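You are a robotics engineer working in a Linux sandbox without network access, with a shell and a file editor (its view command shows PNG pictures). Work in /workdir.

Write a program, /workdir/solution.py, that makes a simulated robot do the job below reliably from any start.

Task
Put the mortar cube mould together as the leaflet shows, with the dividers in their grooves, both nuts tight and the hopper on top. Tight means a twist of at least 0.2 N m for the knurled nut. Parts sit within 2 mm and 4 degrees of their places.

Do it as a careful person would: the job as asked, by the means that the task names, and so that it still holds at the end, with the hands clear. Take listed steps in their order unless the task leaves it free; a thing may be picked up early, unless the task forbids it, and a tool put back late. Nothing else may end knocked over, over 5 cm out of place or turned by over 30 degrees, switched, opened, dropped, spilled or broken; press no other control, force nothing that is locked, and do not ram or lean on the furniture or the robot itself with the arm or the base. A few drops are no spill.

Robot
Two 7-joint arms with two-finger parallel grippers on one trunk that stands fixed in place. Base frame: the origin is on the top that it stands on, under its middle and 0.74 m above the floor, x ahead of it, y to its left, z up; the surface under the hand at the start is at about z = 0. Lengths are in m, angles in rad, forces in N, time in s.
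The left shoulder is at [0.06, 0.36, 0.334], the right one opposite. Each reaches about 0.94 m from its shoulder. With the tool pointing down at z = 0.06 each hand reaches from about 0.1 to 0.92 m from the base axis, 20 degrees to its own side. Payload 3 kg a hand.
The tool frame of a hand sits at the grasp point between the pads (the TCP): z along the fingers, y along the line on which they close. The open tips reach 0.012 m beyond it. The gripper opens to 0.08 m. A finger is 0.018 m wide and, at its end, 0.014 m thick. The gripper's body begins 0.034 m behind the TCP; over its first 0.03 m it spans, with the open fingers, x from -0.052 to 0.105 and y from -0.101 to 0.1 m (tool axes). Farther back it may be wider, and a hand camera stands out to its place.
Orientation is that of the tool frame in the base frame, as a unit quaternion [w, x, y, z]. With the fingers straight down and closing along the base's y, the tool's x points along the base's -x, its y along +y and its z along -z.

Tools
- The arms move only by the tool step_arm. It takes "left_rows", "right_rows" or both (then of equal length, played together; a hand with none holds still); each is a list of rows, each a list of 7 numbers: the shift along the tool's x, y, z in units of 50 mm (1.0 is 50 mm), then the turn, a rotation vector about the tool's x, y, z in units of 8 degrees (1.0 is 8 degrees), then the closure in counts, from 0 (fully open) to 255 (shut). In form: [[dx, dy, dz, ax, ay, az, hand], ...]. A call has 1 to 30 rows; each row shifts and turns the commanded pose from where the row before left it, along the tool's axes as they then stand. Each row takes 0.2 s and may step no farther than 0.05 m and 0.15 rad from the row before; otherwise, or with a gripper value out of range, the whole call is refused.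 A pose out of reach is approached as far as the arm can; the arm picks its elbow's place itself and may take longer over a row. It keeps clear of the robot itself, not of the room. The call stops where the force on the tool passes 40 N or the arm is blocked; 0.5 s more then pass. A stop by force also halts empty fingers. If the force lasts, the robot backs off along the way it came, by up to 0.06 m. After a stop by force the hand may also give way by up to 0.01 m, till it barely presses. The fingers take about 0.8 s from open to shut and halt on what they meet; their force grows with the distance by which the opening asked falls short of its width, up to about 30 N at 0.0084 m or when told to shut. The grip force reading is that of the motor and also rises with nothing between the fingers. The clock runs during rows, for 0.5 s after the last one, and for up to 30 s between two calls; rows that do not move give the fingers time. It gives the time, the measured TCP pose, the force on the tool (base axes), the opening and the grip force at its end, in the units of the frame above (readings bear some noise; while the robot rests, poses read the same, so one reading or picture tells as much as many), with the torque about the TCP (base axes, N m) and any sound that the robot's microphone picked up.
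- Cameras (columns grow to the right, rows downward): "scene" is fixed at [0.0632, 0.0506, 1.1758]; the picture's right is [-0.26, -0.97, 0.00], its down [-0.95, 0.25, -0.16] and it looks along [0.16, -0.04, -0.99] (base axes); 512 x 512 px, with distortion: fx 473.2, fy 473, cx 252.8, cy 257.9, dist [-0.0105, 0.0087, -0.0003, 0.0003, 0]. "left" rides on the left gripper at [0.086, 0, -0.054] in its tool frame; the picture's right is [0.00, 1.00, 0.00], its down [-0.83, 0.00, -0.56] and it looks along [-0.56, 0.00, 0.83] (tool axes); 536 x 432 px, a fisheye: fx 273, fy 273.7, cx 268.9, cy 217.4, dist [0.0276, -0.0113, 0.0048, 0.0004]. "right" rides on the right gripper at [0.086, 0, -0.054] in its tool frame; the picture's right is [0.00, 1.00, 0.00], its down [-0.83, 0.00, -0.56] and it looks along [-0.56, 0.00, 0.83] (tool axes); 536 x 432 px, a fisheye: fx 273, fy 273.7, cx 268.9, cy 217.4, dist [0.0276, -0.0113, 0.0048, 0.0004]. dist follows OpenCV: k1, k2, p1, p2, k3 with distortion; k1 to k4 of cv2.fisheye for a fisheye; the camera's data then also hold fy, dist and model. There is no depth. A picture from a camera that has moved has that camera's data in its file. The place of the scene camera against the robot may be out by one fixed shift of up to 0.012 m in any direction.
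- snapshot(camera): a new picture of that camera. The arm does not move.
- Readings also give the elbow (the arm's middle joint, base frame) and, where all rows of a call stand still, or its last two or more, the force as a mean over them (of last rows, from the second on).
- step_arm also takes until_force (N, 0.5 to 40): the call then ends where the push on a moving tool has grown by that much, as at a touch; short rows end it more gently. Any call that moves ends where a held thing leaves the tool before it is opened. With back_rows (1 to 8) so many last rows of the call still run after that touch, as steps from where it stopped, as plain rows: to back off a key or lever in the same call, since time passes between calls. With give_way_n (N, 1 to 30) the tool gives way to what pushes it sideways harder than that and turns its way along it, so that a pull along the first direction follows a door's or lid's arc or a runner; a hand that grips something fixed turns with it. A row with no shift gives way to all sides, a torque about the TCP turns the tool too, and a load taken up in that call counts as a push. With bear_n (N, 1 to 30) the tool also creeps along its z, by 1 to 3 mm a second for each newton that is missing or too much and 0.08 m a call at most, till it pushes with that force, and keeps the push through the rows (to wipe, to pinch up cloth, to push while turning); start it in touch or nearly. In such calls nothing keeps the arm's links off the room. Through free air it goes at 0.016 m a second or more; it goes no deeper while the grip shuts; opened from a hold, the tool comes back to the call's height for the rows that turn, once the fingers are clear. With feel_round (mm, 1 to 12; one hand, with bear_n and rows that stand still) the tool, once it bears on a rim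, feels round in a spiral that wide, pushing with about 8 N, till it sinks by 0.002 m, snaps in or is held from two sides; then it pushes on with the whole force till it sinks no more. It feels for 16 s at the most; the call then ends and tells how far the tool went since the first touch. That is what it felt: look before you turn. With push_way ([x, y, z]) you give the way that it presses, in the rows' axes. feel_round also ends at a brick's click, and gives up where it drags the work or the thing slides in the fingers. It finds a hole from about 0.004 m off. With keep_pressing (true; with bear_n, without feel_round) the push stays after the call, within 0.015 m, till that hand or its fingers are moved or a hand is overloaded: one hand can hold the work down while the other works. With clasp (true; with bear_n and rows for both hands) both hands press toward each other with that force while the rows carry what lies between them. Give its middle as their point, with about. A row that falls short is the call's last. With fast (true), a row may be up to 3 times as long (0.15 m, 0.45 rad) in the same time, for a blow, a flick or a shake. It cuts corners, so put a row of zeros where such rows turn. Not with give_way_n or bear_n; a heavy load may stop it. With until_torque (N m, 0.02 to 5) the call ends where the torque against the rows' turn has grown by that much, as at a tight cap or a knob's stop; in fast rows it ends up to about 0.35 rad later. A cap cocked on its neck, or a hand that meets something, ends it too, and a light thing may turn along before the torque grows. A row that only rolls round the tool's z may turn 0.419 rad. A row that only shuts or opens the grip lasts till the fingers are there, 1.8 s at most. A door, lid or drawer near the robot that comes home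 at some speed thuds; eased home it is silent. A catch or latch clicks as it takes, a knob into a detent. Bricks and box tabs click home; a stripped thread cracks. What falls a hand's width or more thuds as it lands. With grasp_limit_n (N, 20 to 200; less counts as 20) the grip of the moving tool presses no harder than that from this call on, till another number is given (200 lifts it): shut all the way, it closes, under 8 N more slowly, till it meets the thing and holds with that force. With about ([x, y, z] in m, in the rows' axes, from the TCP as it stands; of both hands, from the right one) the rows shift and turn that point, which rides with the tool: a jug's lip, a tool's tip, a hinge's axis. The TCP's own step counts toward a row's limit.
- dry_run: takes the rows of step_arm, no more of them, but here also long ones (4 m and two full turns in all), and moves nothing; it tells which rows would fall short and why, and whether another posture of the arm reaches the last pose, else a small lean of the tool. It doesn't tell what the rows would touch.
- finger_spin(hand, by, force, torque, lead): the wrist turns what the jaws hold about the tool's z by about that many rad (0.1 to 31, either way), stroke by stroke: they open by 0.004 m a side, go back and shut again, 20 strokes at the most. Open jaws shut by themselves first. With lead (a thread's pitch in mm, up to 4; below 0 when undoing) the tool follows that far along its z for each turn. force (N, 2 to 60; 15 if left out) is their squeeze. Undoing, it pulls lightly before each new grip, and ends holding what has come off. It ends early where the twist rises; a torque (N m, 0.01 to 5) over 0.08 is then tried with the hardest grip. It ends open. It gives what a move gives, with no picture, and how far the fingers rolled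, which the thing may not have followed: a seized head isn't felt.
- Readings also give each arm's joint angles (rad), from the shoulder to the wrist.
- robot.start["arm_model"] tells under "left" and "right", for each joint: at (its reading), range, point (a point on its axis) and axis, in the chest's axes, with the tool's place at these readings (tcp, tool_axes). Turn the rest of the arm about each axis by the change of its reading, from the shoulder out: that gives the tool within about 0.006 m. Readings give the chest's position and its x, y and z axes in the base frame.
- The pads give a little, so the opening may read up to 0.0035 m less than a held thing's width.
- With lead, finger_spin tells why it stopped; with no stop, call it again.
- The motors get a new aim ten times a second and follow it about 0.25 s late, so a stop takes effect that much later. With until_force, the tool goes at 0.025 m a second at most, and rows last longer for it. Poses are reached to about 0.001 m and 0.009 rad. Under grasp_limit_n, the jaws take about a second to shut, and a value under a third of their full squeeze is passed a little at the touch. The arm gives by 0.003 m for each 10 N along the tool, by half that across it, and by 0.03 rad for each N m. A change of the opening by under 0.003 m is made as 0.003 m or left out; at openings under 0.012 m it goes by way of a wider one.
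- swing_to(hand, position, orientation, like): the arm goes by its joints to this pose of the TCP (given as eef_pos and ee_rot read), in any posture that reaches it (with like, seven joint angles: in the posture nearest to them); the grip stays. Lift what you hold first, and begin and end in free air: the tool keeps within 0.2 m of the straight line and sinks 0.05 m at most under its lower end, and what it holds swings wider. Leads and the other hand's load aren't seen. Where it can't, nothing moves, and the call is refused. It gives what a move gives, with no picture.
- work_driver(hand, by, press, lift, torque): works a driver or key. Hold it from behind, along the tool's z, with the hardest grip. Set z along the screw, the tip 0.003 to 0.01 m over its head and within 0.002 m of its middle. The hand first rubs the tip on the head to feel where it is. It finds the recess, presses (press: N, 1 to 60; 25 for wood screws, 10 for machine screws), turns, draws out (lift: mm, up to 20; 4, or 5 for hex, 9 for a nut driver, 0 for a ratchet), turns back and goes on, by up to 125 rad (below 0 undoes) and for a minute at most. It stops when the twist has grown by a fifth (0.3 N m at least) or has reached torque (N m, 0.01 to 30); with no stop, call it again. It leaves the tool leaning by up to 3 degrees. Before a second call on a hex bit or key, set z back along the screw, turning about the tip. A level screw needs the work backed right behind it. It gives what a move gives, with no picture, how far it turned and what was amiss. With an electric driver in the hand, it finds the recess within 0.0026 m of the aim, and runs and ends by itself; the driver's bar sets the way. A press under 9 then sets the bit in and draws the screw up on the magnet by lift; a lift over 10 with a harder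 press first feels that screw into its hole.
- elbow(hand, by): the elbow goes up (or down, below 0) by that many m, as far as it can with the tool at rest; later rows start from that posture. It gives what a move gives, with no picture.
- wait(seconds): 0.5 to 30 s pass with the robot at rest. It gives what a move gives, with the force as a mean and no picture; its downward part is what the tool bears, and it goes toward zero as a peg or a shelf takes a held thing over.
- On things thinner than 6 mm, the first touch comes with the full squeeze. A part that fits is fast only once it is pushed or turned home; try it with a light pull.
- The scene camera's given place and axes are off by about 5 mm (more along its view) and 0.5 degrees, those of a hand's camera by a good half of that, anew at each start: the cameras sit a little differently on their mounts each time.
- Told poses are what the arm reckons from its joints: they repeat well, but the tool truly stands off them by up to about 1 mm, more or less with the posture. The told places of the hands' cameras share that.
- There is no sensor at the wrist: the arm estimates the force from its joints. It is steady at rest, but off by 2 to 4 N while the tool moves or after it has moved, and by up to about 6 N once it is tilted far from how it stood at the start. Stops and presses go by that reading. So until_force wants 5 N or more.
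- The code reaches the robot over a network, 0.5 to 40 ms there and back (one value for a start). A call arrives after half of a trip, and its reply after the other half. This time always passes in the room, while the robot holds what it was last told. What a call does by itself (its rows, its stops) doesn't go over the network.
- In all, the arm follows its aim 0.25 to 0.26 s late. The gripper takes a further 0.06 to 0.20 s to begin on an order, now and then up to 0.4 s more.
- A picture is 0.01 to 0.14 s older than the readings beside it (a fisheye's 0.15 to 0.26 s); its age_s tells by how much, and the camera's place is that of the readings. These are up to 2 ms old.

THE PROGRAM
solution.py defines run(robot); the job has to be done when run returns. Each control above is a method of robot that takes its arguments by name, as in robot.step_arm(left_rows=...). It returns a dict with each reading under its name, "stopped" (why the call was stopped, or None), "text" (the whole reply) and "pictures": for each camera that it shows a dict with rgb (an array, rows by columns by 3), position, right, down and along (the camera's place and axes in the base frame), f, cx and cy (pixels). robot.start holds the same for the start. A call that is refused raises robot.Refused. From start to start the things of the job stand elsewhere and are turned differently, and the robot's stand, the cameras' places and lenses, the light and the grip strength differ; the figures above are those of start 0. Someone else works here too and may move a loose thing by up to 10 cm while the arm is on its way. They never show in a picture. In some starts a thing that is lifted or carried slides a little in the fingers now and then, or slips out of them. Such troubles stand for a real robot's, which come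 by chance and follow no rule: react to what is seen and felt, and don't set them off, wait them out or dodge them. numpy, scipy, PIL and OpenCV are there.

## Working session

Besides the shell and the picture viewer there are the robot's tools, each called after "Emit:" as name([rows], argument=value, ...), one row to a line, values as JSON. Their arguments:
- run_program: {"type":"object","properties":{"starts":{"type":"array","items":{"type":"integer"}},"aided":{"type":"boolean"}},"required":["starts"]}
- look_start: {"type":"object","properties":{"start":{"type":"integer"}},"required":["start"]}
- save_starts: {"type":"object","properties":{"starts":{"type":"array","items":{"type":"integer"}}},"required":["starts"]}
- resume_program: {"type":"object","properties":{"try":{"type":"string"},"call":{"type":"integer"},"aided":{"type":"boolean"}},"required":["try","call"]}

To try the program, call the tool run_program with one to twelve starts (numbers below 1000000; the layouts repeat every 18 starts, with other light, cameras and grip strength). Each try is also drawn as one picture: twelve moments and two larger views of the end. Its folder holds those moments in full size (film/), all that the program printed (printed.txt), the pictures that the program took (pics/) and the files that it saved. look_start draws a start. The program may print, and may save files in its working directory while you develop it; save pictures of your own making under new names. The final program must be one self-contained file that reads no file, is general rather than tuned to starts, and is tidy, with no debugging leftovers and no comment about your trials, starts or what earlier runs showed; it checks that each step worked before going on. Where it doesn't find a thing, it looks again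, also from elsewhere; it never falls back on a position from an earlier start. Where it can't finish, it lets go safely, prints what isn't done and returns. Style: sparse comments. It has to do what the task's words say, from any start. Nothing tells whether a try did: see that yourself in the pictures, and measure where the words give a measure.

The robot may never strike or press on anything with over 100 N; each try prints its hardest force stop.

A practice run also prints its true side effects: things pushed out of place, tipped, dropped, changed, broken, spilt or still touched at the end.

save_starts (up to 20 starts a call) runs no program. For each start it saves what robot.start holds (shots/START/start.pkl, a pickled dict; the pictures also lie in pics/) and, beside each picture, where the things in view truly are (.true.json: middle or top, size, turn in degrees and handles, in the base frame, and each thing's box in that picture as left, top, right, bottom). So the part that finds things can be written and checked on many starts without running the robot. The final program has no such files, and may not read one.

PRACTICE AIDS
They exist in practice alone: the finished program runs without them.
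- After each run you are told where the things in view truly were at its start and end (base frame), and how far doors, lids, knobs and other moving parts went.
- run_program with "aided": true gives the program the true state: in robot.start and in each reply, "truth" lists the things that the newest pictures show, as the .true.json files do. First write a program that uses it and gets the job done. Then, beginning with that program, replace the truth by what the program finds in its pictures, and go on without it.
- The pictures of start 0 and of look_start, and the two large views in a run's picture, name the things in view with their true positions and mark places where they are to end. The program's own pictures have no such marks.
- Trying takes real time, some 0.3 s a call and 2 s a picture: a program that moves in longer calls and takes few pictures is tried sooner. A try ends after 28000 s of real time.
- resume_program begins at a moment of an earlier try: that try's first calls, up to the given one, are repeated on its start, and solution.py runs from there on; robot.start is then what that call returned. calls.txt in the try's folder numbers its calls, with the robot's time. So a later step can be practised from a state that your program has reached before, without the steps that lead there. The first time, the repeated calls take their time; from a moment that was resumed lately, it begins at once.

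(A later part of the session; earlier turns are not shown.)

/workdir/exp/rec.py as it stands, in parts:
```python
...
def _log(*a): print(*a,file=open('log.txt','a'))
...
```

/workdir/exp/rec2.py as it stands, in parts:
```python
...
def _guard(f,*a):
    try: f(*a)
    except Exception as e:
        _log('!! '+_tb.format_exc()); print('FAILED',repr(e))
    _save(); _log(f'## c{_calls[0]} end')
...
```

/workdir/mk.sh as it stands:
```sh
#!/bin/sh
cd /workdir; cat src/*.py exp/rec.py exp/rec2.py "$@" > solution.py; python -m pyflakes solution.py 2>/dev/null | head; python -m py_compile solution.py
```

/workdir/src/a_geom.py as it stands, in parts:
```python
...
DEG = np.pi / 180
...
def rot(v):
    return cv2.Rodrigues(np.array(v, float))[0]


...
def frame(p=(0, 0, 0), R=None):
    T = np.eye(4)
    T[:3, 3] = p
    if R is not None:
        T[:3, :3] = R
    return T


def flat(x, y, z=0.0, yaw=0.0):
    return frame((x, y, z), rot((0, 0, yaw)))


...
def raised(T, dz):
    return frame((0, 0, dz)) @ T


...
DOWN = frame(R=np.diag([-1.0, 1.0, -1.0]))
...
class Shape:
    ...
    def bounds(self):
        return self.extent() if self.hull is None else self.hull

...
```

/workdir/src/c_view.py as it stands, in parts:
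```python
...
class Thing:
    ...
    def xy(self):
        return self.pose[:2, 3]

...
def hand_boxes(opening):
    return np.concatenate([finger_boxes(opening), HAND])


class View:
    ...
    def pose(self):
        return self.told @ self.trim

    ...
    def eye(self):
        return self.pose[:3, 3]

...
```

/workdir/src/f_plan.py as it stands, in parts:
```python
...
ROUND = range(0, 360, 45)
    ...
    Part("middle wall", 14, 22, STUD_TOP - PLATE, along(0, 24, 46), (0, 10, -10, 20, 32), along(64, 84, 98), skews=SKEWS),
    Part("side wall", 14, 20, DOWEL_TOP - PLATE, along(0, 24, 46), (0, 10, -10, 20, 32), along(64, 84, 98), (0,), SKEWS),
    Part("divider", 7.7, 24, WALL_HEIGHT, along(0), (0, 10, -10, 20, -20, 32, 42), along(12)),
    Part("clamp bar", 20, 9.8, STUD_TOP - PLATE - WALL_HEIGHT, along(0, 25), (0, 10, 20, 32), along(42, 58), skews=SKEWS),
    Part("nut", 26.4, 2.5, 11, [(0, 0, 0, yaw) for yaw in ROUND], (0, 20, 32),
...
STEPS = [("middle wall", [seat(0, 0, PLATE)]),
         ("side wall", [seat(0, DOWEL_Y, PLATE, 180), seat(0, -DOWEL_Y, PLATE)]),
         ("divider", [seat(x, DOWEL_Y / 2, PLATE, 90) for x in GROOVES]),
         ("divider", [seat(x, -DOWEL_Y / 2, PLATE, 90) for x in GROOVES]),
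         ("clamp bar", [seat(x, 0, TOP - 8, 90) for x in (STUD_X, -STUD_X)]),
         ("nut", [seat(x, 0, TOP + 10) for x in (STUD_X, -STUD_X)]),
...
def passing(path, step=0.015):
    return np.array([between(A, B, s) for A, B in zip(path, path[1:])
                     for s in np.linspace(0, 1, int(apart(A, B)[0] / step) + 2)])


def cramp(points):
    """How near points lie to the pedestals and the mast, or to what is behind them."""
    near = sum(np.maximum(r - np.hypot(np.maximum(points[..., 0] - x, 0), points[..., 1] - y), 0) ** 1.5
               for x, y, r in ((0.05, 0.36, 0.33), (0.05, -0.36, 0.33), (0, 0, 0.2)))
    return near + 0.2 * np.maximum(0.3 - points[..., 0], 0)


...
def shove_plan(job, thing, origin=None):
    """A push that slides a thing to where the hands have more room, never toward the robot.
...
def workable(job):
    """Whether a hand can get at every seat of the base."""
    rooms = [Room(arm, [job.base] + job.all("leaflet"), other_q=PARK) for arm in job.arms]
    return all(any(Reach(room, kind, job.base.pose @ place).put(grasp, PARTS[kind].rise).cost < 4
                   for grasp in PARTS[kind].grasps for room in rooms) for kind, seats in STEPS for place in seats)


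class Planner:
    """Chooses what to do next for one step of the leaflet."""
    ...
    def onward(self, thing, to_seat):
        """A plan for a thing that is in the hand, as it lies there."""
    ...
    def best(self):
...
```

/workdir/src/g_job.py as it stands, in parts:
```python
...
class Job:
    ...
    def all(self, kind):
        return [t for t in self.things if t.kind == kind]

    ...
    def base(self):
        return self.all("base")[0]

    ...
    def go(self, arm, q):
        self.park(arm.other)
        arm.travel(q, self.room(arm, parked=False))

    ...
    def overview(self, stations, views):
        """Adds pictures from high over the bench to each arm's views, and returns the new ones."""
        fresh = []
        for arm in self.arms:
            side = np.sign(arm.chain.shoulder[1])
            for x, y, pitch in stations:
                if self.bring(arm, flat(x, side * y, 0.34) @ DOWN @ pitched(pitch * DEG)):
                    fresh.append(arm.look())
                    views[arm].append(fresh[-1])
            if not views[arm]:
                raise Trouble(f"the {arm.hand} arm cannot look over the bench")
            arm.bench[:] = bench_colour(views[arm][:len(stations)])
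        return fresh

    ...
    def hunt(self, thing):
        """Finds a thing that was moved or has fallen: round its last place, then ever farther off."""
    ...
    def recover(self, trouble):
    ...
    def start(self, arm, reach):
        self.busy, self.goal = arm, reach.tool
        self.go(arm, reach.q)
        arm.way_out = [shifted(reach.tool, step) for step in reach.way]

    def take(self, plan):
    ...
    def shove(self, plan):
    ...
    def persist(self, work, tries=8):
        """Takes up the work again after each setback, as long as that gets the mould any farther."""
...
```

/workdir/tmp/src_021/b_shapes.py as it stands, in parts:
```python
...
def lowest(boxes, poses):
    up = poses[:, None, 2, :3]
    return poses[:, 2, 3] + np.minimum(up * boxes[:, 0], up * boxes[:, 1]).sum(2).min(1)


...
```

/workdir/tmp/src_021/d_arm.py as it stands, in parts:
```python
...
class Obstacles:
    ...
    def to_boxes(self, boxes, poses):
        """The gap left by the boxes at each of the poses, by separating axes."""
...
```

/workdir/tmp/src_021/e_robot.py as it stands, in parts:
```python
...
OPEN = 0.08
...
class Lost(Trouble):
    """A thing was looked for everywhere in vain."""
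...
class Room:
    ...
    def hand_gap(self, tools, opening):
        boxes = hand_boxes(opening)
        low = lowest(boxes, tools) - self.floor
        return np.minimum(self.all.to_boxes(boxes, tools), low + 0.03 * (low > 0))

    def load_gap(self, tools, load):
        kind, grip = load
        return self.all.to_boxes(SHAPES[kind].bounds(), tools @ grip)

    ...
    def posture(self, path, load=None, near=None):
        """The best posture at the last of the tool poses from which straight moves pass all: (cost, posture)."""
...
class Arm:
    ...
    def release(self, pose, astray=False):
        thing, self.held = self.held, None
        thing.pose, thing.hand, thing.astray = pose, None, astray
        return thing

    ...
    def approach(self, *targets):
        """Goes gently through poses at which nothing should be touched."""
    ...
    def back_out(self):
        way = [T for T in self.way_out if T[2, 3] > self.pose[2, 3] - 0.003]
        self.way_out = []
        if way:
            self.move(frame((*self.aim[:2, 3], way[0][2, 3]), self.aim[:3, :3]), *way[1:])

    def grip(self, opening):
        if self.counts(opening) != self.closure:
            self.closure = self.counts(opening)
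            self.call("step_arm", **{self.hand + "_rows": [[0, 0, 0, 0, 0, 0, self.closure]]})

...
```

```bash
cd /workdir && export OMP_NUM_THREADS=1 && cat > exp/e10.py <<'E'

def _topple(job,kind,roll,axis,drop):
    seats=dict(STEPS)[kind]
    plan=Planner(job,kind,seats).best(); job.take(plan); arm,t=plan.arm,plan.thing
    room=job.room(arm)
    spots=np.array([flat(x,y,0) for x in np.arange(.22,.55,.03) for y in np.arange(-.5,.5,.03)])
    box=np.array([[[-.07,-.07,0],[.07,.07,.1]]])
    spots=spots[room.all.to_boxes(box,spots)>0]; spots=spots[np.argsort(cramp(spots[:,:2,3])+.02*np.abs(spots[:,1,3]-arm.pose[1,3]))]
    for spot in spots:
        for yaw in ROUND:
            T=spot@flat(0,0,0,yaw*DEG)@DOWN@frame(R=rot(np.eye(3)[axis]*roll*DEG))
            T=raised(T,max(drop-lowest(t.shape.bounds(),(T@t.pose)[None])[0],.012-lowest(hand_boxes(.08),T[None])[0]))
            path=[T,raised(T,.08)]
            if room.hand_gap(passing(path),.08).min()<.005 or room.load_gap(passing(path),arm.load).min()<.015: continue
            c,q=room.posture(path,arm.load,arm.q)
            if c<2:
                job.go(arm,q); arm.way_out=[path[1]]; arm.approach(T); arm.release(arm.pose@t.pose,True); arm.grip(OPEN); arm.back_out()
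                t.lost=True; _log('## toppled',kind); job.hunt(t); return t
    raise Lost('no spot')
def _right(job,kind):
    for _ in range(6):
        plan=Planner(job,kind,dict(STEPS)[kind]).best()
        if plan is None: raise Lost('no plan')
        if plan.seat is not None and plan.pick: plan.thing.astray=False; return
        if plan.seat is not None: plan=Planner(job,kind,[]).onward(plan.thing,False)
        if plan.pick and plan.put: job.take(plan)
        (job.shove if plan.put is None else job.set_down)(plan)
def _exp(robot):
    job=Job(robot); job.persist(job.survey,2)
    if not workable(job):
        job.persist(functools.partial(job.make_room,job.base.pose)); _log('## workable',workable(job))
        job.shove(shove_plan(job,job.base,job.base.pose)); job.shove(shove_plan(job,job.base,job.base.pose))
    elif min(t.xy[0] for t in job.all('clamp bar'))<.05:
        for _ in range(3): job.persist(job.advance)
        min(job.all('clamp bar'),key=lambda t:t.xy[0]).astray=True
        for _ in range(2): job.persist(lambda:_right(job,'clamp bar'))
    else:
        rng=np.random.default_rng(int(robot.start['pictures']['left']['rgb'].sum()))
        job.persist(job.advance); job.persist(job.advance)
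        for kind,roll,axis,drop in (('side wall',40,0,.004),('divider',40,0,.01),('clamp bar',65,0,.03),('nut',65,1,.01),('divider',55,1,.02)):
            try:
                _topple(job,kind,roll,axis,drop+rng.random()*.03); job.persist(lambda:_right(job,kind),4)
            except Trouble as e:
                _log('## GAVE UP',kind,repr(e)); job.recover(e); job.persist(job.withdraw,3)
            if 'wall' in kind: job.persist(job.advance)
    job.persist(job.withdraw,3)
def run(robot): _guard(_exp,robot)
E
./mk.sh exp/e10.py; cp -r src tmp/src_022
```

```text
(no output)
```

Emit:
run_program(starts=[4,22,10,46,0,3,5,12,13,16,18,21])

```text
start 4: the program ran to its end; ended at 273 s after 149 calls; force stops 1, the hardest at 40 N; side effects: none; picture: runs/022_start4/film.png
truly, at the start (base frame, m): mould base middle [0.302, 0.294, 0.038], turned 150.0 degrees; mould middle wall middle [0.057, 0.136, 0.02], turned 103.0 degrees; mould side wall middle [0.044, 0.618, 0.02], turned 121.0 degrees; mould side wall middle [0.199, -0.141, 0.02], turned -152.0 degrees; mould divider middle [0.19, 0.567, 0.026], turned -84.0 degrees; mould divider middle [0.194, 0.529, 0.026], turned -84.0 degrees; mould divider middle [0.198, 0.492, 0.026], turned -84.0 degrees; mould divider middle [0.202, 0.454, 0.026], turned -84.0 degrees; clamp bar middle [0.268, 0.642, 0.009], turned 12.0 degrees; mould divider middle [0.291, 0.076, 0.026], turned -80.0 degrees; mould divider middle [0.297, 0.039, 0.026], turned -80.0 degrees; mould divider middle [0.304, 0.001, 0.026], turned -80.0 degrees; mould divider middle [0.311, -0.036, 0.026], turned -80.0 degrees; clamp bar middle [0.319, 0.507, 0.009], turned -104.0 degrees; filling hopper middle [0.537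, 0.007, 0.02], turned 86.0 degrees; knurled nut middle [0.181, 0.703, 0.009], turned -95.0 degrees
truly, at the end (base frame, m): mould base middle [0.346, 0.256, 0.038], turned 134.0 degrees; mould middle wall middle [0.057, 0.136, 0.02], turned 103.0 degrees; mould side wall middle [0.044, 0.618, 0.02], turned 121.0 degrees; mould side wall middle [0.199, -0.141, 0.02], turned -152.0 degrees; mould divider middle [0.19, 0.567, 0.026], turned -84.0 degrees; mould divider middle [0.194, 0.529, 0.026], turned -84.0 degrees; mould divider middle [0.198, 0.492, 0.026], turned -84.0 degrees; mould divider middle [0.202, 0.454, 0.026], turned -84.0 degrees; clamp bar middle [0.268, 0.642, 0.009], turned 12.0 degrees; mould divider middle [0.291, 0.076, 0.026], turned -80.0 degrees; mould divider middle [0.297, 0.039, 0.026], turned -80.0 degrees; mould divider middle [0.304, 0.001, 0.026], turned -80.0 degrees; mould divider middle [0.311, -0.036, 0.026], turned -80.0 degrees; clamp bar middle [0.319, 0.507, 0.009], turned -104.0 degrees; filling hopper middle [0.537, 0.007, 0.02], turned 86.0 degrees; knurled nut middle [0.429, 0.597, 0.009], turned 170.0 degrees
FAILED Trouble('the base does not slide')

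start 22: the program ran to its end; ended at 326 s after 174 calls; force stops 2, the hardest at 43 N; side effects: none; picture: runs/022_start22/film.png
truly, at the start (base frame, m): mould base middle [0.302, 0.294, 0.038], turned 150.0 degrees; mould middle wall middle [0.057, 0.136, 0.02], turned 103.0 degrees; mould side wall middle [0.044, 0.618, 0.02], turned 121.0 degrees; mould side wall middle [0.199, -0.141, 0.02], turned -152.0 degrees; mould divider middle [0.19, 0.567, 0.026], turned -84.0 degrees; mould divider middle [0.194, 0.529, 0.026], turned -84.0 degrees; mould divider middle [0.198, 0.492, 0.026], turned -84.0 degrees; mould divider middle [0.202, 0.454, 0.026], turned -84.0 degrees; clamp bar middle [0.268, 0.642, 0.009], turned 12.0 degrees; mould divider middle [0.291, 0.076, 0.026], turned -80.0 degrees; mould divider middle [0.297, 0.039, 0.026], turned -80.0 degrees; mould divider middle [0.304, 0.001, 0.026], turned -80.0 degrees; mould divider middle [0.311, -0.036, 0.026], turned -80.0 degrees; clamp bar middle [0.319, 0.507, 0.009], turned -104.0 degrees; filling hopper middle [0.537, 0.007, 0.02], turned 86.0 degrees; knurled nut middle [0.181, 0.703, 0.009], turned -95.0 degrees
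truly, at the end (base frame, m): mould base middle [0.35, 0.282, 0.038], turned 112.0 degrees; mould middle wall middle [0.057, 0.136, 0.02], turned 103.0 degrees; mould side wall middle [0.044, 0.618, 0.02], turned 121.0 degrees; mould side wall middle [0.199, -0.141, 0.02], turned -152.0 degrees; mould divider middle [0.19, 0.567, 0.026], turned -84.0 degrees; mould divider middle [0.194, 0.529, 0.026], turned -84.0 degrees; mould divider middle [0.198, 0.492, 0.026], turned -84.0 degrees; mould divider middle [0.202, 0.454, 0.026], turned -84.0 degrees; clamp bar middle [0.268, 0.642, 0.009], turned 12.0 degrees; mould divider middle [0.291, 0.076, 0.026], turned -80.0 degrees; mould divider middle [0.297, 0.039, 0.026], turned -80.0 degrees; mould divider middle [0.304, 0.001, 0.026], turned -80.0 degrees; mould divider middle [0.311, -0.036, 0.026], turned -80.0 degrees; clamp bar middle [0.319, 0.507, 0.009], turned -104.0 degrees; filling hopper middle [0.537, 0.007, 0.02], turned 86.0 degrees; knurled nut middle [0.181, 0.703, 0.009], turned -95.0 degrees

start 10: the program ran to its end; ended at 324 s after 202 calls; force stops 0; side effects: none; picture: runs/022_start10/film.png
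truly, at the start (base frame, m): mould base middle [0.427, 0.004, 0.038], turned -94.0 degrees; mould middle wall middle [0.157, -0.08, 0.02], turned 90.0 degrees; mould side wall middle [0.234, 0.243, 0.02], turned -84.0 degrees; mould side wall middle [0.259, -0.129, 0.02], turned -89.0 degrees; mould divider middle [0.315, 0.284, 0.026], turned -74.0 degrees; mould divider middle [0.325, 0.247, 0.026], turned -74.0 degrees; mould divider middle [0.335, 0.211, 0.026], turned -74.0 degrees; mould divider middle [0.346, 0.174, 0.026], turned -74.0 degrees; clamp bar middle [0.352, 0.393, 0.009], turned -99.0 degrees; mould divider middle [0.326, -0.175, 0.026], turned -85.0 degrees; mould divider middle [0.33, -0.213, 0.026], turned -85.0 degrees; mould divider middle [0.333, -0.251, 0.026], turned -85.0 degrees; mould divider middle [0.336, -0.289, 0.026], turned -85.0 degrees; clamp bar middle [-0.002, 0.22, 0.009], turned -89.0 degrees; filling hopper middle [0.484, -0.265, 0.02], turned -88.0 degrees; knurled nut middle [0.143, 0.193, 0.009], turned 13.0 degrees
truly, at the end (base frame, m): mould base middle [0.427, 0.004, 0.038], turned -94.0 degrees; mould middle wall middle [0.427, 0.005, 0.035], turned 86.0 degrees; mould side wall middle [0.481, 0.001, 0.035], turned 86.0 degrees; mould side wall middle [0.373, 0.008, 0.035], turned -94.0 degrees; mould divider middle [0.315, 0.284, 0.026], turned -74.0 degrees; mould divider middle [0.325, 0.247, 0.026], turned -74.0 degrees; mould divider middle [0.335, 0.211, 0.026], turned -74.0 degrees; mould divider middle [0.346, 0.174, 0.026], turned -74.0 degrees; clamp bar middle [0.352, 0.393, 0.009], turned -99.0 degrees; mould divider middle [0.326, -0.175, 0.026], turned -85.0 degrees; mould divider middle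 [0.33, -0.213, 0.026], turned -85.0 degrees; mould divider middle [0.333, -0.251, 0.026], turned -85.0 degrees; mould divider middle [0.336, -0.289, 0.026], turned -85.0 degrees; clamp bar middle [0.045, 0.222, 0.009], turned -88.0 degrees; filling hopper middle [0.484, -0.265, 0.02], turned -88.0 degrees; knurled nut middle [0.401, 0.241, 0.009], turned 41.0 degrees
FAILED Lost('no plan')

start 46: the program ran to its end; ended at 324 s after 205 calls; force stops 0; side effects: none; picture: runs/022_start46/film.png
truly, at the start (base frame, m): mould base middle [0.427, 0.004, 0.038], turned -94.0 degrees; mould middle wall middle [0.157, -0.08, 0.02], turned 90.0 degrees; mould side wall middle [0.234, 0.243, 0.02], turned -84.0 degrees; mould side wall middle [0.259, -0.129, 0.02], turned -89.0 degrees; mould divider middle [0.315, 0.284, 0.026], turned -74.0 degrees; mould divider middle [0.325, 0.247, 0.026], turned -74.0 degrees; mould divider middle [0.335, 0.211, 0.026], turned -74.0 degrees; mould divider middle [0.346, 0.174, 0.026], turned -74.0 degrees; clamp bar middle [0.352, 0.393, 0.009], turned -99.0 degrees; mould divider middle [0.326, -0.175, 0.026], turned -85.0 degrees; mould divider middle [0.33, -0.213, 0.026], turned -85.0 degrees; mould divider middle [0.333, -0.251, 0.026], turned -85.0 degrees; mould divider middle [0.336, -0.289, 0.026], turned -85.0 degrees; clamp bar middle [-0.002, 0.22, 0.009], turned -89.0 degrees; filling hopper middle [0.484, -0.265, 0.02], turned -88.0 degrees; knurled nut middle [0.143, 0.193, 0.009], turned 13.0 degrees
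truly, at the end (base frame, m): mould base middle [0.427, 0.004, 0.038], turned -94.0 degrees; mould middle wall middle [0.427, 0.004, 0.035], turned 86.0 degrees; mould side wall middle [0.481, 0.0, 0.035], turned 86.0 degrees; mould side wall middle [0.373, 0.008, 0.035], turned -94.0 degrees; mould divider middle [0.315, 0.284, 0.026], turned -74.0 degrees; mould divider middle [0.325, 0.247, 0.026], turned -74.0 degrees; mould divider middle [0.335, 0.211, 0.026], turned -74.0 degrees; mould divider middle [0.346, 0.174, 0.026], turned -74.0 degrees; clamp bar middle [0.352, 0.393, 0.009], turned -99.0 degrees; mould divider middle [0.326, -0.175, 0.026], turned -85.0 degrees; mould divider middle [0.33, -0.213, 0.026], turned -85.0 degrees; mould divider middle [0.333, -0.251, 0.026], turned -85.0 degrees; mould divider middle [0.336, -0.289, 0.026], turned -85.0 degrees; clamp bar middle [0.045, 0.222, 0.009], turned -88.0 degrees; filling hopper middle [0.484, -0.265, 0.02], turned -88.0 degrees; knurled nut middle [0.401, 0.24, 0.009], turned -1.0 degrees
FAILED Lost('no plan')

start 0: the program ran to its end; ended at 780 s after 510 calls; force stops 0; side effects: none; picture: runs/022_start0/film.png
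truly, at the start (base frame, m): mould base middle [0.359, 0.008, 0.038], turned -97.0 degrees; mould middle wall middle [0.254, 0.052, 0.02], turned -98.0 degrees; mould side wall middle [0.205, 0.033, 0.02], turned -106.0 degrees; mould side wall middle [0.127, -0.229, 0.02], turned -12.0 degrees; mould divider middle [0.486, 0.323, 0.026], turned -97.0 degrees; mould divider middle [0.481, 0.285, 0.026], turned -97.0 degrees; mould divider middle [0.476, 0.247, 0.026], turned -97.0 degrees; mould divider middle [0.471, 0.21, 0.026], turned -97.0 degrees; clamp bar middle [0.471, -0.074, 0.009], turned 165.0 degrees; mould divider middle [0.303, -0.192, 0.026], turned -97.0 degrees; mould divider middle [0.299, -0.23, 0.026], turned -97.0 degrees; mould divider middle [0.294, -0.268, 0.026], turned -97.0 degrees; mould divider middle [0.289, -0.305, 0.026], turned -97.0 degrees; clamp bar middle [0.252, 0.358, 0.009], turned 22.0 degrees; filling hopper middle [0.457, -0.311, 0.02], turned -118.0 degrees; knurled nut middle [0.568, 0.338, 0.009], turned -61.0 degrees
truly, at the end (base frame, m): mould base middle [0.359, 0.008, 0.038], turned -97.0 degrees; mould middle wall middle [0.359, 0.007, 0.035], turned -97.0 degrees; mould side wall middle [0.306, 0.014, 0.035], turned -97.0 degrees; mould side wall middle [0.413, 0.001, 0.035], turned 83.0 degrees; mould divider middle [0.486, 0.323, 0.026], turned -97.0 degrees; mould divider middle [0.481, 0.285, 0.026], turned -97.0 degrees; mould divider middle [0.476, 0.247, 0.026], turned -97.0 degrees; mould divider middle [0.36, 0.281, 0.02], turned 135.0 degrees; clamp bar middle [0.36, -0.48, 0.009], turned -135.0 degrees; mould divider middle [0.303, -0.192, 0.026], turned -97.0 degrees; mould divider middle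 [0.299, -0.23, 0.026], turned -97.0 degrees; mould divider middle [0.294, -0.268, 0.026], turned -97.0 degrees; mould divider middle [0.289, -0.305, 0.026], turned -97.0 degrees; clamp bar middle [0.252, 0.358, 0.009], turned 22.0 degrees; filling hopper middle [0.457, -0.311, 0.02], turned -118.0 degrees; knurled nut middle [0.568, 0.338, 0.009], turned -61.0 degrees

start 3: the program ran to its end; ended at 1688 s after 964 calls; force stops 0; side effects: none; picture: runs/022_start3/film.png
truly, at the start (base frame, m): mould base middle [0.455, 0.046, 0.038], turned 93.0 degrees; mould middle wall middle [0.209, 0.142, 0.02], turned 168.0 degrees; mould side wall middle [0.285, 0.359, 0.02], turned -91.0 degrees; mould side wall middle [0.164, -0.064, 0.02], turned 64.0 degrees; mould divider middle [0.353, 0.374, 0.026], turned -95.0 degrees; mould divider middle [0.349, 0.336, 0.026], turned -95.0 degrees; mould divider middle [0.346, 0.298, 0.026], turned -95.0 degrees; mould divider middle [0.343, 0.261, 0.026], turned -95.0 degrees; clamp bar middle [0.482, 0.277, 0.009], turned -35.0 degrees; mould divider middle [0.313, -0.185, 0.026], turned -97.0 degrees; mould divider middle [0.309, -0.223, 0.026], turned -97.0 degrees; mould divider middle [0.304, -0.261, 0.026], turned -97.0 degrees; mould divider middle [0.3, -0.298, 0.026], turned -97.0 degrees; clamp bar middle [0.179, 0.279, 0.009], turned -21.0 degrees; filling hopper middle [0.482, -0.314, 0.02], turned -82.0 degrees; knurled nut middle [0.613, 0.275, 0.009], turned 37.0 degrees
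truly, at the end (base frame, m): mould base middle [0.455, 0.046, 0.038], turned 93.0 degrees; mould middle wall middle [0.455, 0.046, 0.035], turned 93.0 degrees; mould side wall middle [0.401, 0.043, 0.035], turned -87.0 degrees; mould side wall middle [0.36, -0.119, 0.007], turned 135.0 degrees; mould divider middle [0.353, 0.374, 0.026], turned -95.0 degrees; mould divider middle [0.35, 0.336, 0.026], turned -95.0 degrees; mould divider middle [0.346, 0.299, 0.026], turned -95.0 degrees; mould divider middle [0.52, 0.361, 0.02], turned -45.0 degrees; clamp bar middle [0.561, 0.332, 0.009], turned -29.0 degrees; mould divider middle [0.313, -0.185, 0.026], turned -97.0 degrees; mould divider middle [0.309, -0.223, 0.026], turned -97.0 degrees; mould divider middle [0.304, -0.261, 0.026], turned -97.0 degrees; mould divider middle [0.3, -0.298, 0.026], turned -97.0 degrees; clamp bar middle [0.179, 0.279, 0.009], turned -21.0 degrees; filling hopper middle [0.482, -0.314, 0.02], turned -82.0 degrees; knurled nut middle [0.613, 0.275, 0.009], turned 37.0 degrees

start 5: the program ran to its end; ended at 1089 s after 673 calls; force stops 0; side effects: none; picture: runs/022_start5/film.png
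truly, at the start (base frame, m): mould base middle [0.356, 0.031, 0.038], turned 101.0 degrees; mould middle wall middle [0.239, 0.007, 0.02], turned -76.0 degrees; mould side wall middle [0.138, 0.113, 0.02], turned -95.0 degrees; mould side wall middle [0.128, -0.173, 0.02], turned 105.0 degrees; mould divider middle [0.233, 0.336, 0.026], turned -76.0 degrees; mould divider middle [0.242, 0.299, 0.026], turned -76.0 degrees; mould divider middle [0.252, 0.262, 0.026], turned -76.0 degrees; mould divider middle [0.261, 0.226, 0.026], turned -76.0 degrees; clamp bar middle [0.404, 0.266, 0.009], turned -65.0 degrees; mould divider middle [0.303, -0.161, 0.026], turned -44.0 degrees; mould divider middle [0.33, -0.188, 0.026], turned -44.0 degrees; mould divider middle [0.357, -0.214, 0.026], turned -44.0 degrees; mould divider middle [0.384, -0.241, 0.026], turned -44.0 degrees; clamp bar middle [0.537, 0.384, 0.009], turned 23.0 degrees; filling hopper middle [0.526, -0.235, 0.02], turned 10.0 degrees; knurled nut middle [0.455, 0.202, 0.009], turned 76.0 degrees
truly, at the end (base frame, m): mould base middle [0.356, 0.031, 0.038], turned 101.0 degrees; mould middle wall middle [0.357, 0.031, 0.035], turned -79.0 degrees; mould side wall middle [0.409, 0.042, 0.035], turned 102.0 degrees; mould side wall middle [0.303, 0.02, 0.035], turned -78.0 degrees; mould divider middle [0.233, 0.336, 0.026], turned -76.0 degrees; mould divider middle [0.242, 0.299, 0.026], turned -76.0 degrees; mould divider middle [0.252, 0.262, 0.026], turned -76.0 degrees; mould divider middle [0.261, 0.226, 0.026], turned -76.0 degrees; clamp bar middle [0.401, 0.321, 0.009], turned 0.0 degrees; mould divider middle [0.4, -0.44, 0.02], turned -180.0 degrees; mould divider middle [0.33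, -0.188, 0.026], turned -44.0 degrees; mould divider middle [0.357, -0.214, 0.026], turned -44.0 degrees; mould divider middle [0.384, -0.241, 0.026], turned -44.0 degrees; clamp bar middle [0.521, 0.6, 0.009], turned 45.0 degrees; filling hopper middle [0.526, -0.235, 0.02], turned 10.0 degrees; knurled nut middle [0.521, -0.079, 0.009], turned 103.0 degrees

start 12: the program ran to its end; ended at 1073 s after 667 calls; force stops 0; side effects: none; picture: runs/022_start12/film.png
truly, at the start (base frame, m): mould base middle [0.391, 0.224, 0.038], turned -86.0 degrees; mould middle wall middle [0.251, 0.217, 0.02], turned 89.0 degrees; mould side wall middle [0.171, 0.563, 0.02], turned 133.0 degrees; mould side wall middle [0.221, -0.16, 0.02], turned 98.0 degrees; mould divider middle [0.37, 0.508, 0.026], turned -97.0 degrees; mould divider middle [0.365, 0.47, 0.026], turned -97.0 degrees; mould divider middle [0.36, 0.433, 0.026], turned -97.0 degrees; mould divider middle [0.355, 0.395, 0.026], turned -97.0 degrees; clamp bar middle [0.129, 0.222, 0.009], turned -86.0 degrees; mould divider middle [0.313, 0.022, 0.026], turned -86.0 degrees; mould divider middle [0.316, -0.015, 0.026], turned -86.0 degrees; mould divider middle [0.319, -0.053, 0.026], turned -86.0 degrees; mould divider middle [0.322, -0.091, 0.026], turned -86.0 degrees; clamp bar middle [0.523, 0.518, 0.009], turned -143.0 degrees; filling hopper middle [0.508, -0.116, 0.02], turned -170.0 degrees; knurled nut middle [0.448, 0.418, 0.009], turned -78.0 degrees
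truly, at the end (base frame, m):

start 13: the program ran to its end; ended at 673 s after 426 calls; force stops 0; side effects: none; picture: runs/022_start13/film.png
truly, at the start (base frame, m): mould base middle [0.44, -0.185, 0.038], turned -178.0 degrees; mould middle wall middle [0.23, -0.25, 0.02], turned -99.0 degrees; mould side wall middle [0.14, 0.109, 0.02], turned -23.0 degrees; mould side wall middle [0.238, -0.498, 0.02], turned 102.0 degrees; mould divider middle [0.397, 0.17, 0.026], turned -97.0 degrees; mould divider middle [0.392, 0.132, 0.026], turned -97.0 degrees; mould divider middle [0.387, 0.095, 0.026], turned -97.0 degrees; mould divider middle [0.382, 0.057, 0.026], turned -97.0 degrees; clamp bar middle [0.574, 0.204, 0.009], turned -76.0 degrees; mould divider middle [0.369, -0.341, 0.026], turned -85.0 degrees; mould divider middle [0.373, -0.379, 0.026], turned -85.0 degrees; mould divider middle [0.376, -0.417, 0.026], turned -85.0 degrees; mould divider middle [0.38, -0.455, 0.026], turned -85.0 degrees; clamp bar middle [0.61, 0.155, 0.009], turned 96.0 degrees; filling hopper middle [0.503, -0.363, 0.02], turned -88.0 degrees; knurled nut middle [0.281, 0.098, 0.009], turned -130.0 degrees
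truly, at the end (base frame, m): mould base middle [0.44, -0.185, 0.038], turned -178.0 degrees; mould middle wall middle [0.44, -0.185, 0.035], turned -178.0 degrees; mould side wall middle [0.442, -0.239, 0.035], turned 2.0 degrees; mould side wall middle [0.438, -0.131, 0.035], turned -178.0 degrees; mould divider middle [0.441, 0.28, 0.02], turned 90.0 degrees; mould divider middle [0.392, 0.132, 0.026], turned -98.0 degrees; mould divider middle [0.387, 0.095, 0.026], turned -98.0 degrees; mould divider middle [0.382, 0.057, 0.026], turned -98.0 degrees; clamp bar middle [0.549, 0.23, 0.009], turned -73.0 degrees; mould divider middle [0.369, -0.341, 0.026], turned -85.0 degrees; mould divider middle [0.373, -0.379, 0.026], turned -85.0 degrees; mould divider middle [0.376, -0.417, 0.026], turned -85.0 degrees; mould divider middle [0.38, -0.455, 0.026], turned -85.0 degrees; clamp bar middle [0.61, 0.155, 0.009], turned 96.0 degrees; filling hopper middle [0.503, -0.363, 0.02], turned -88.0 degrees; knurled nut middle [0.281, 0.098, 0.009], turned -130.0 degrees

start 16: the program ran to its end; ended at 695 s after 462 calls; force stops 0; side effects: none; picture: runs/022_start16/film.png
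truly, at the start (base frame, m): mould base middle [0.419, 0.074, 0.038], turned -106.0 degrees; mould middle wall middle [0.171, 0.08, 0.02], turned 8.0 degrees; mould side wall middle [0.579, 0.444, 0.02], turned -13.0 degrees; mould side wall middle [0.173, -0.122, 0.02], turned 97.0 degrees; mould divider middle [0.417, 0.42, 0.026], turned -113.0 degrees; mould divider middle [0.403, 0.385, 0.026], turned -113.0 degrees; mould divider middle [0.388, 0.35, 0.026], turned -113.0 degrees; mould divider middle [0.373, 0.315, 0.026], turned -113.0 degrees; clamp bar middle [0.598, 0.344, 0.009], turned 100.0 degrees; mould divider middle [0.312, -0.078, 0.026], turned -104.0 degrees; mould divider middle [0.303, -0.115, 0.026], turned -104.0 degrees; mould divider middle [0.294, -0.152, 0.026], turned -104.0 degrees; mould divider middle [0.285, -0.189, 0.026], turned -104.0 degrees; clamp bar middle [0.247, 0.236, 0.009], turned -57.0 degrees; filling hopper middle [0.434, -0.174, 0.02], turned -95.0 degrees; knurled nut middle [0.563, 0.529, 0.009], turned 11.0 degrees
truly, at the end (base frame, m): mould base middle [0.419, 0.074, 0.038], turned -106.0 degrees; mould middle wall middle [0.42, 0.074, 0.035], turned -106.0 degrees; mould side wall middle [0.471, 0.059, 0.035], turned 74.0 degrees; mould side wall middle [0.367, 0.089, 0.035], turned -106.0 degrees; mould divider middle [0.417, 0.42, 0.026], turned -113.0 degrees; mould divider middle [0.403, 0.385, 0.026], turned -113.0 degrees; mould divider middle [0.388, 0.35, 0.026], turned -113.0 degrees; mould divider middle [0.36, 0.48, 0.02], turned -135.0 degrees; clamp bar middle [0.598, 0.344, 0.009], turned 100.0 degrees; mould divider middle [0.312, -0.078, 0.026], turned -104.0 degrees; mould divider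 middle [0.303, -0.115, 0.026], turned -104.0 degrees; mould divider middle [0.294, -0.152, 0.026], turned -104.0 degrees; mould divider middle [0.285, -0.189, 0.026], turned -104.0 degrees; clamp bar middle [0.4, -0.359, 0.009], turned 91.0 degrees; filling hopper middle [0.434, -0.174, 0.02], turned -95.0 degrees; knurled nut middle [0.526, 0.494, 0.009], turned -62.0 degrees

start 18: the program ran to its end; ended at 628 s after 399 calls; force stops 0; side effects: none; picture: runs/022_start18/film.png
truly, at the start (base frame, m): mould base middle [0.359, 0.008, 0.038], turned -97.0 degrees; mould middle wall middle [0.254, 0.052, 0.02], turned -98.0 degrees; mould side wall middle [0.205, 0.033, 0.02], turned -106.0 degrees; mould side wall middle [0.127, -0.229, 0.02], turned -12.0 degrees; mould divider middle [0.486, 0.323, 0.026], turned -97.0 degrees; mould divider middle [0.481, 0.285, 0.026], turned -97.0 degrees; mould divider middle [0.476, 0.247, 0.026], turned -97.0 degrees; mould divider middle [0.471, 0.21, 0.026], turned -97.0 degrees; clamp bar middle [0.471, -0.074, 0.009], turned 165.0 degrees; mould divider middle [0.303, -0.192, 0.026], turned -97.0 degrees; mould divider middle [0.299, -0.23, 0.026], turned -97.0 degrees; mould divider middle [0.294, -0.268, 0.026], turned -97.0 degrees; mould divider middle [0.289, -0.305, 0.026], turned -97.0 degrees; clamp bar middle [0.252, 0.358, 0.009], turned 22.0 degrees; filling hopper middle [0.457, -0.311, 0.02], turned -118.0 degrees; knurled nut middle [0.568, 0.338, 0.009], turned -61.0 degrees
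truly, at the end (base frame, m): mould base middle [0.359, 0.008, 0.038], turned -97.0 degrees; mould middle wall middle [0.359, 0.009, 0.035], turned -97.0 degrees; mould side wall middle [0.306, 0.015, 0.035], turned -97.0 degrees; mould side wall middle [0.413, 0.002, 0.035], turned 83.0 degrees; mould divider middle [0.401, 0.322, 0.02], turned -45.0 degrees; mould divider middle [0.481, 0.285, 0.026], turned -97.0 degrees; mould divider middle [0.476, 0.247, 0.026], turned -97.0 degrees; mould divider middle [0.471, 0.21, 0.026], turned -97.0 degrees; clamp bar middle [0.398, -0.476, 0.009], turned -37.0 degrees; mould divider middle [0.306, -0.199, 0.026], turned -88.0 degrees; mould divider middle [0.308, -0.237, 0.026], turned -88.0 degrees; mould divider middle [0.308, -0.275, 0.026], turned -88.0 degrees; mould divider middle [0.313, -0.314, 0.026], turned -88.0 degrees; clamp bar middle [0.252, 0.358, 0.009], turned 22.0 degrees; filling hopper middle [0.457, -0.311, 0.02], turned -118.0 degrees; knurled nut middle [0.568, 0.338, 0.009], turned -61.0 degrees

start 21: the program ran to its end; ended at 667 s after 440 calls; force stops 0; side effects: none; picture: runs/022_start21/film.png
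truly, at the start (base frame, m): mould base middle [0.455, 0.046, 0.038], turned 93.0 degrees; mould middle wall middle [0.209, 0.142, 0.02], turned 168.0 degrees; mould side wall middle [0.285, 0.359, 0.02], turned -91.0 degrees; mould side wall middle [0.164, -0.063, 0.02], turned 64.0 degrees; mould divider middle [0.352, 0.374, 0.026], turned -95.0 degrees; mould divider middle [0.349, 0.336, 0.026], turned -95.0 degrees; mould divider middle [0.346, 0.299, 0.026], turned -95.0 degrees; mould divider middle [0.343, 0.261, 0.026], turned -95.0 degrees; clamp bar middle [0.482, 0.277, 0.009], turned -35.0 degrees; mould divider middle [0.313, -0.185, 0.026], turned -97.0 degrees; mould divider middle [0.309, -0.223, 0.026], turned -97.0 degrees; mould divider middle [0.304, -0.26, 0.026], turned -97.0 degrees; mould divider middle [0.3, -0.298, 0.026], turned -97.0 degrees; clamp bar middle [0.179, 0.279, 0.009], turned -21.0 degrees; filling hopper middle [0.482, -0.314, 0.02], turned -82.0 degrees; knurled nut middle [0.613, 0.275, 0.009], turned 37.0 degrees
truly, at the end (base frame, m): mould base middle [0.455, 0.046, 0.038], turned 93.0 degrees; mould middle wall middle [0.455, 0.047, 0.035], turned 93.0 degrees; mould side wall middle [0.401, 0.044, 0.035], turned -87.0 degrees; mould side wall middle [0.509, 0.05, 0.035], turned 93.0 degrees; mould divider middle [0.352, 0.374, 0.026], turned -95.0 degrees; mould divider middle [0.349, 0.336, 0.026], turned -95.0 degrees; mould divider middle [0.346, 0.298, 0.026], turned -95.0 degrees; mould divider middle [0.322, -0.079, 0.02], turned 45.0 degrees; clamp bar middle [0.583, 0.34, 0.009], turned 107.0 degrees; mould divider middle [0.313, -0.185, 0.026], turned -97.0 degrees; mould divider middle [0.309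, -0.223, 0.026], turned -97.0 degrees; mould divider middle [0.304, -0.26, 0.026], turned -97.0 degrees; mould divider middle [0.3, -0.298, 0.026], turned -97.0 degrees; clamp bar middle [0.179, 0.279, 0.009], turned -21.0 degrees; filling hopper middle [0.482, -0.314, 0.02], turned -82.0 degrees; knurled nut middle [0.391, 0.479, 0.009], turned -10.0 degrees
```

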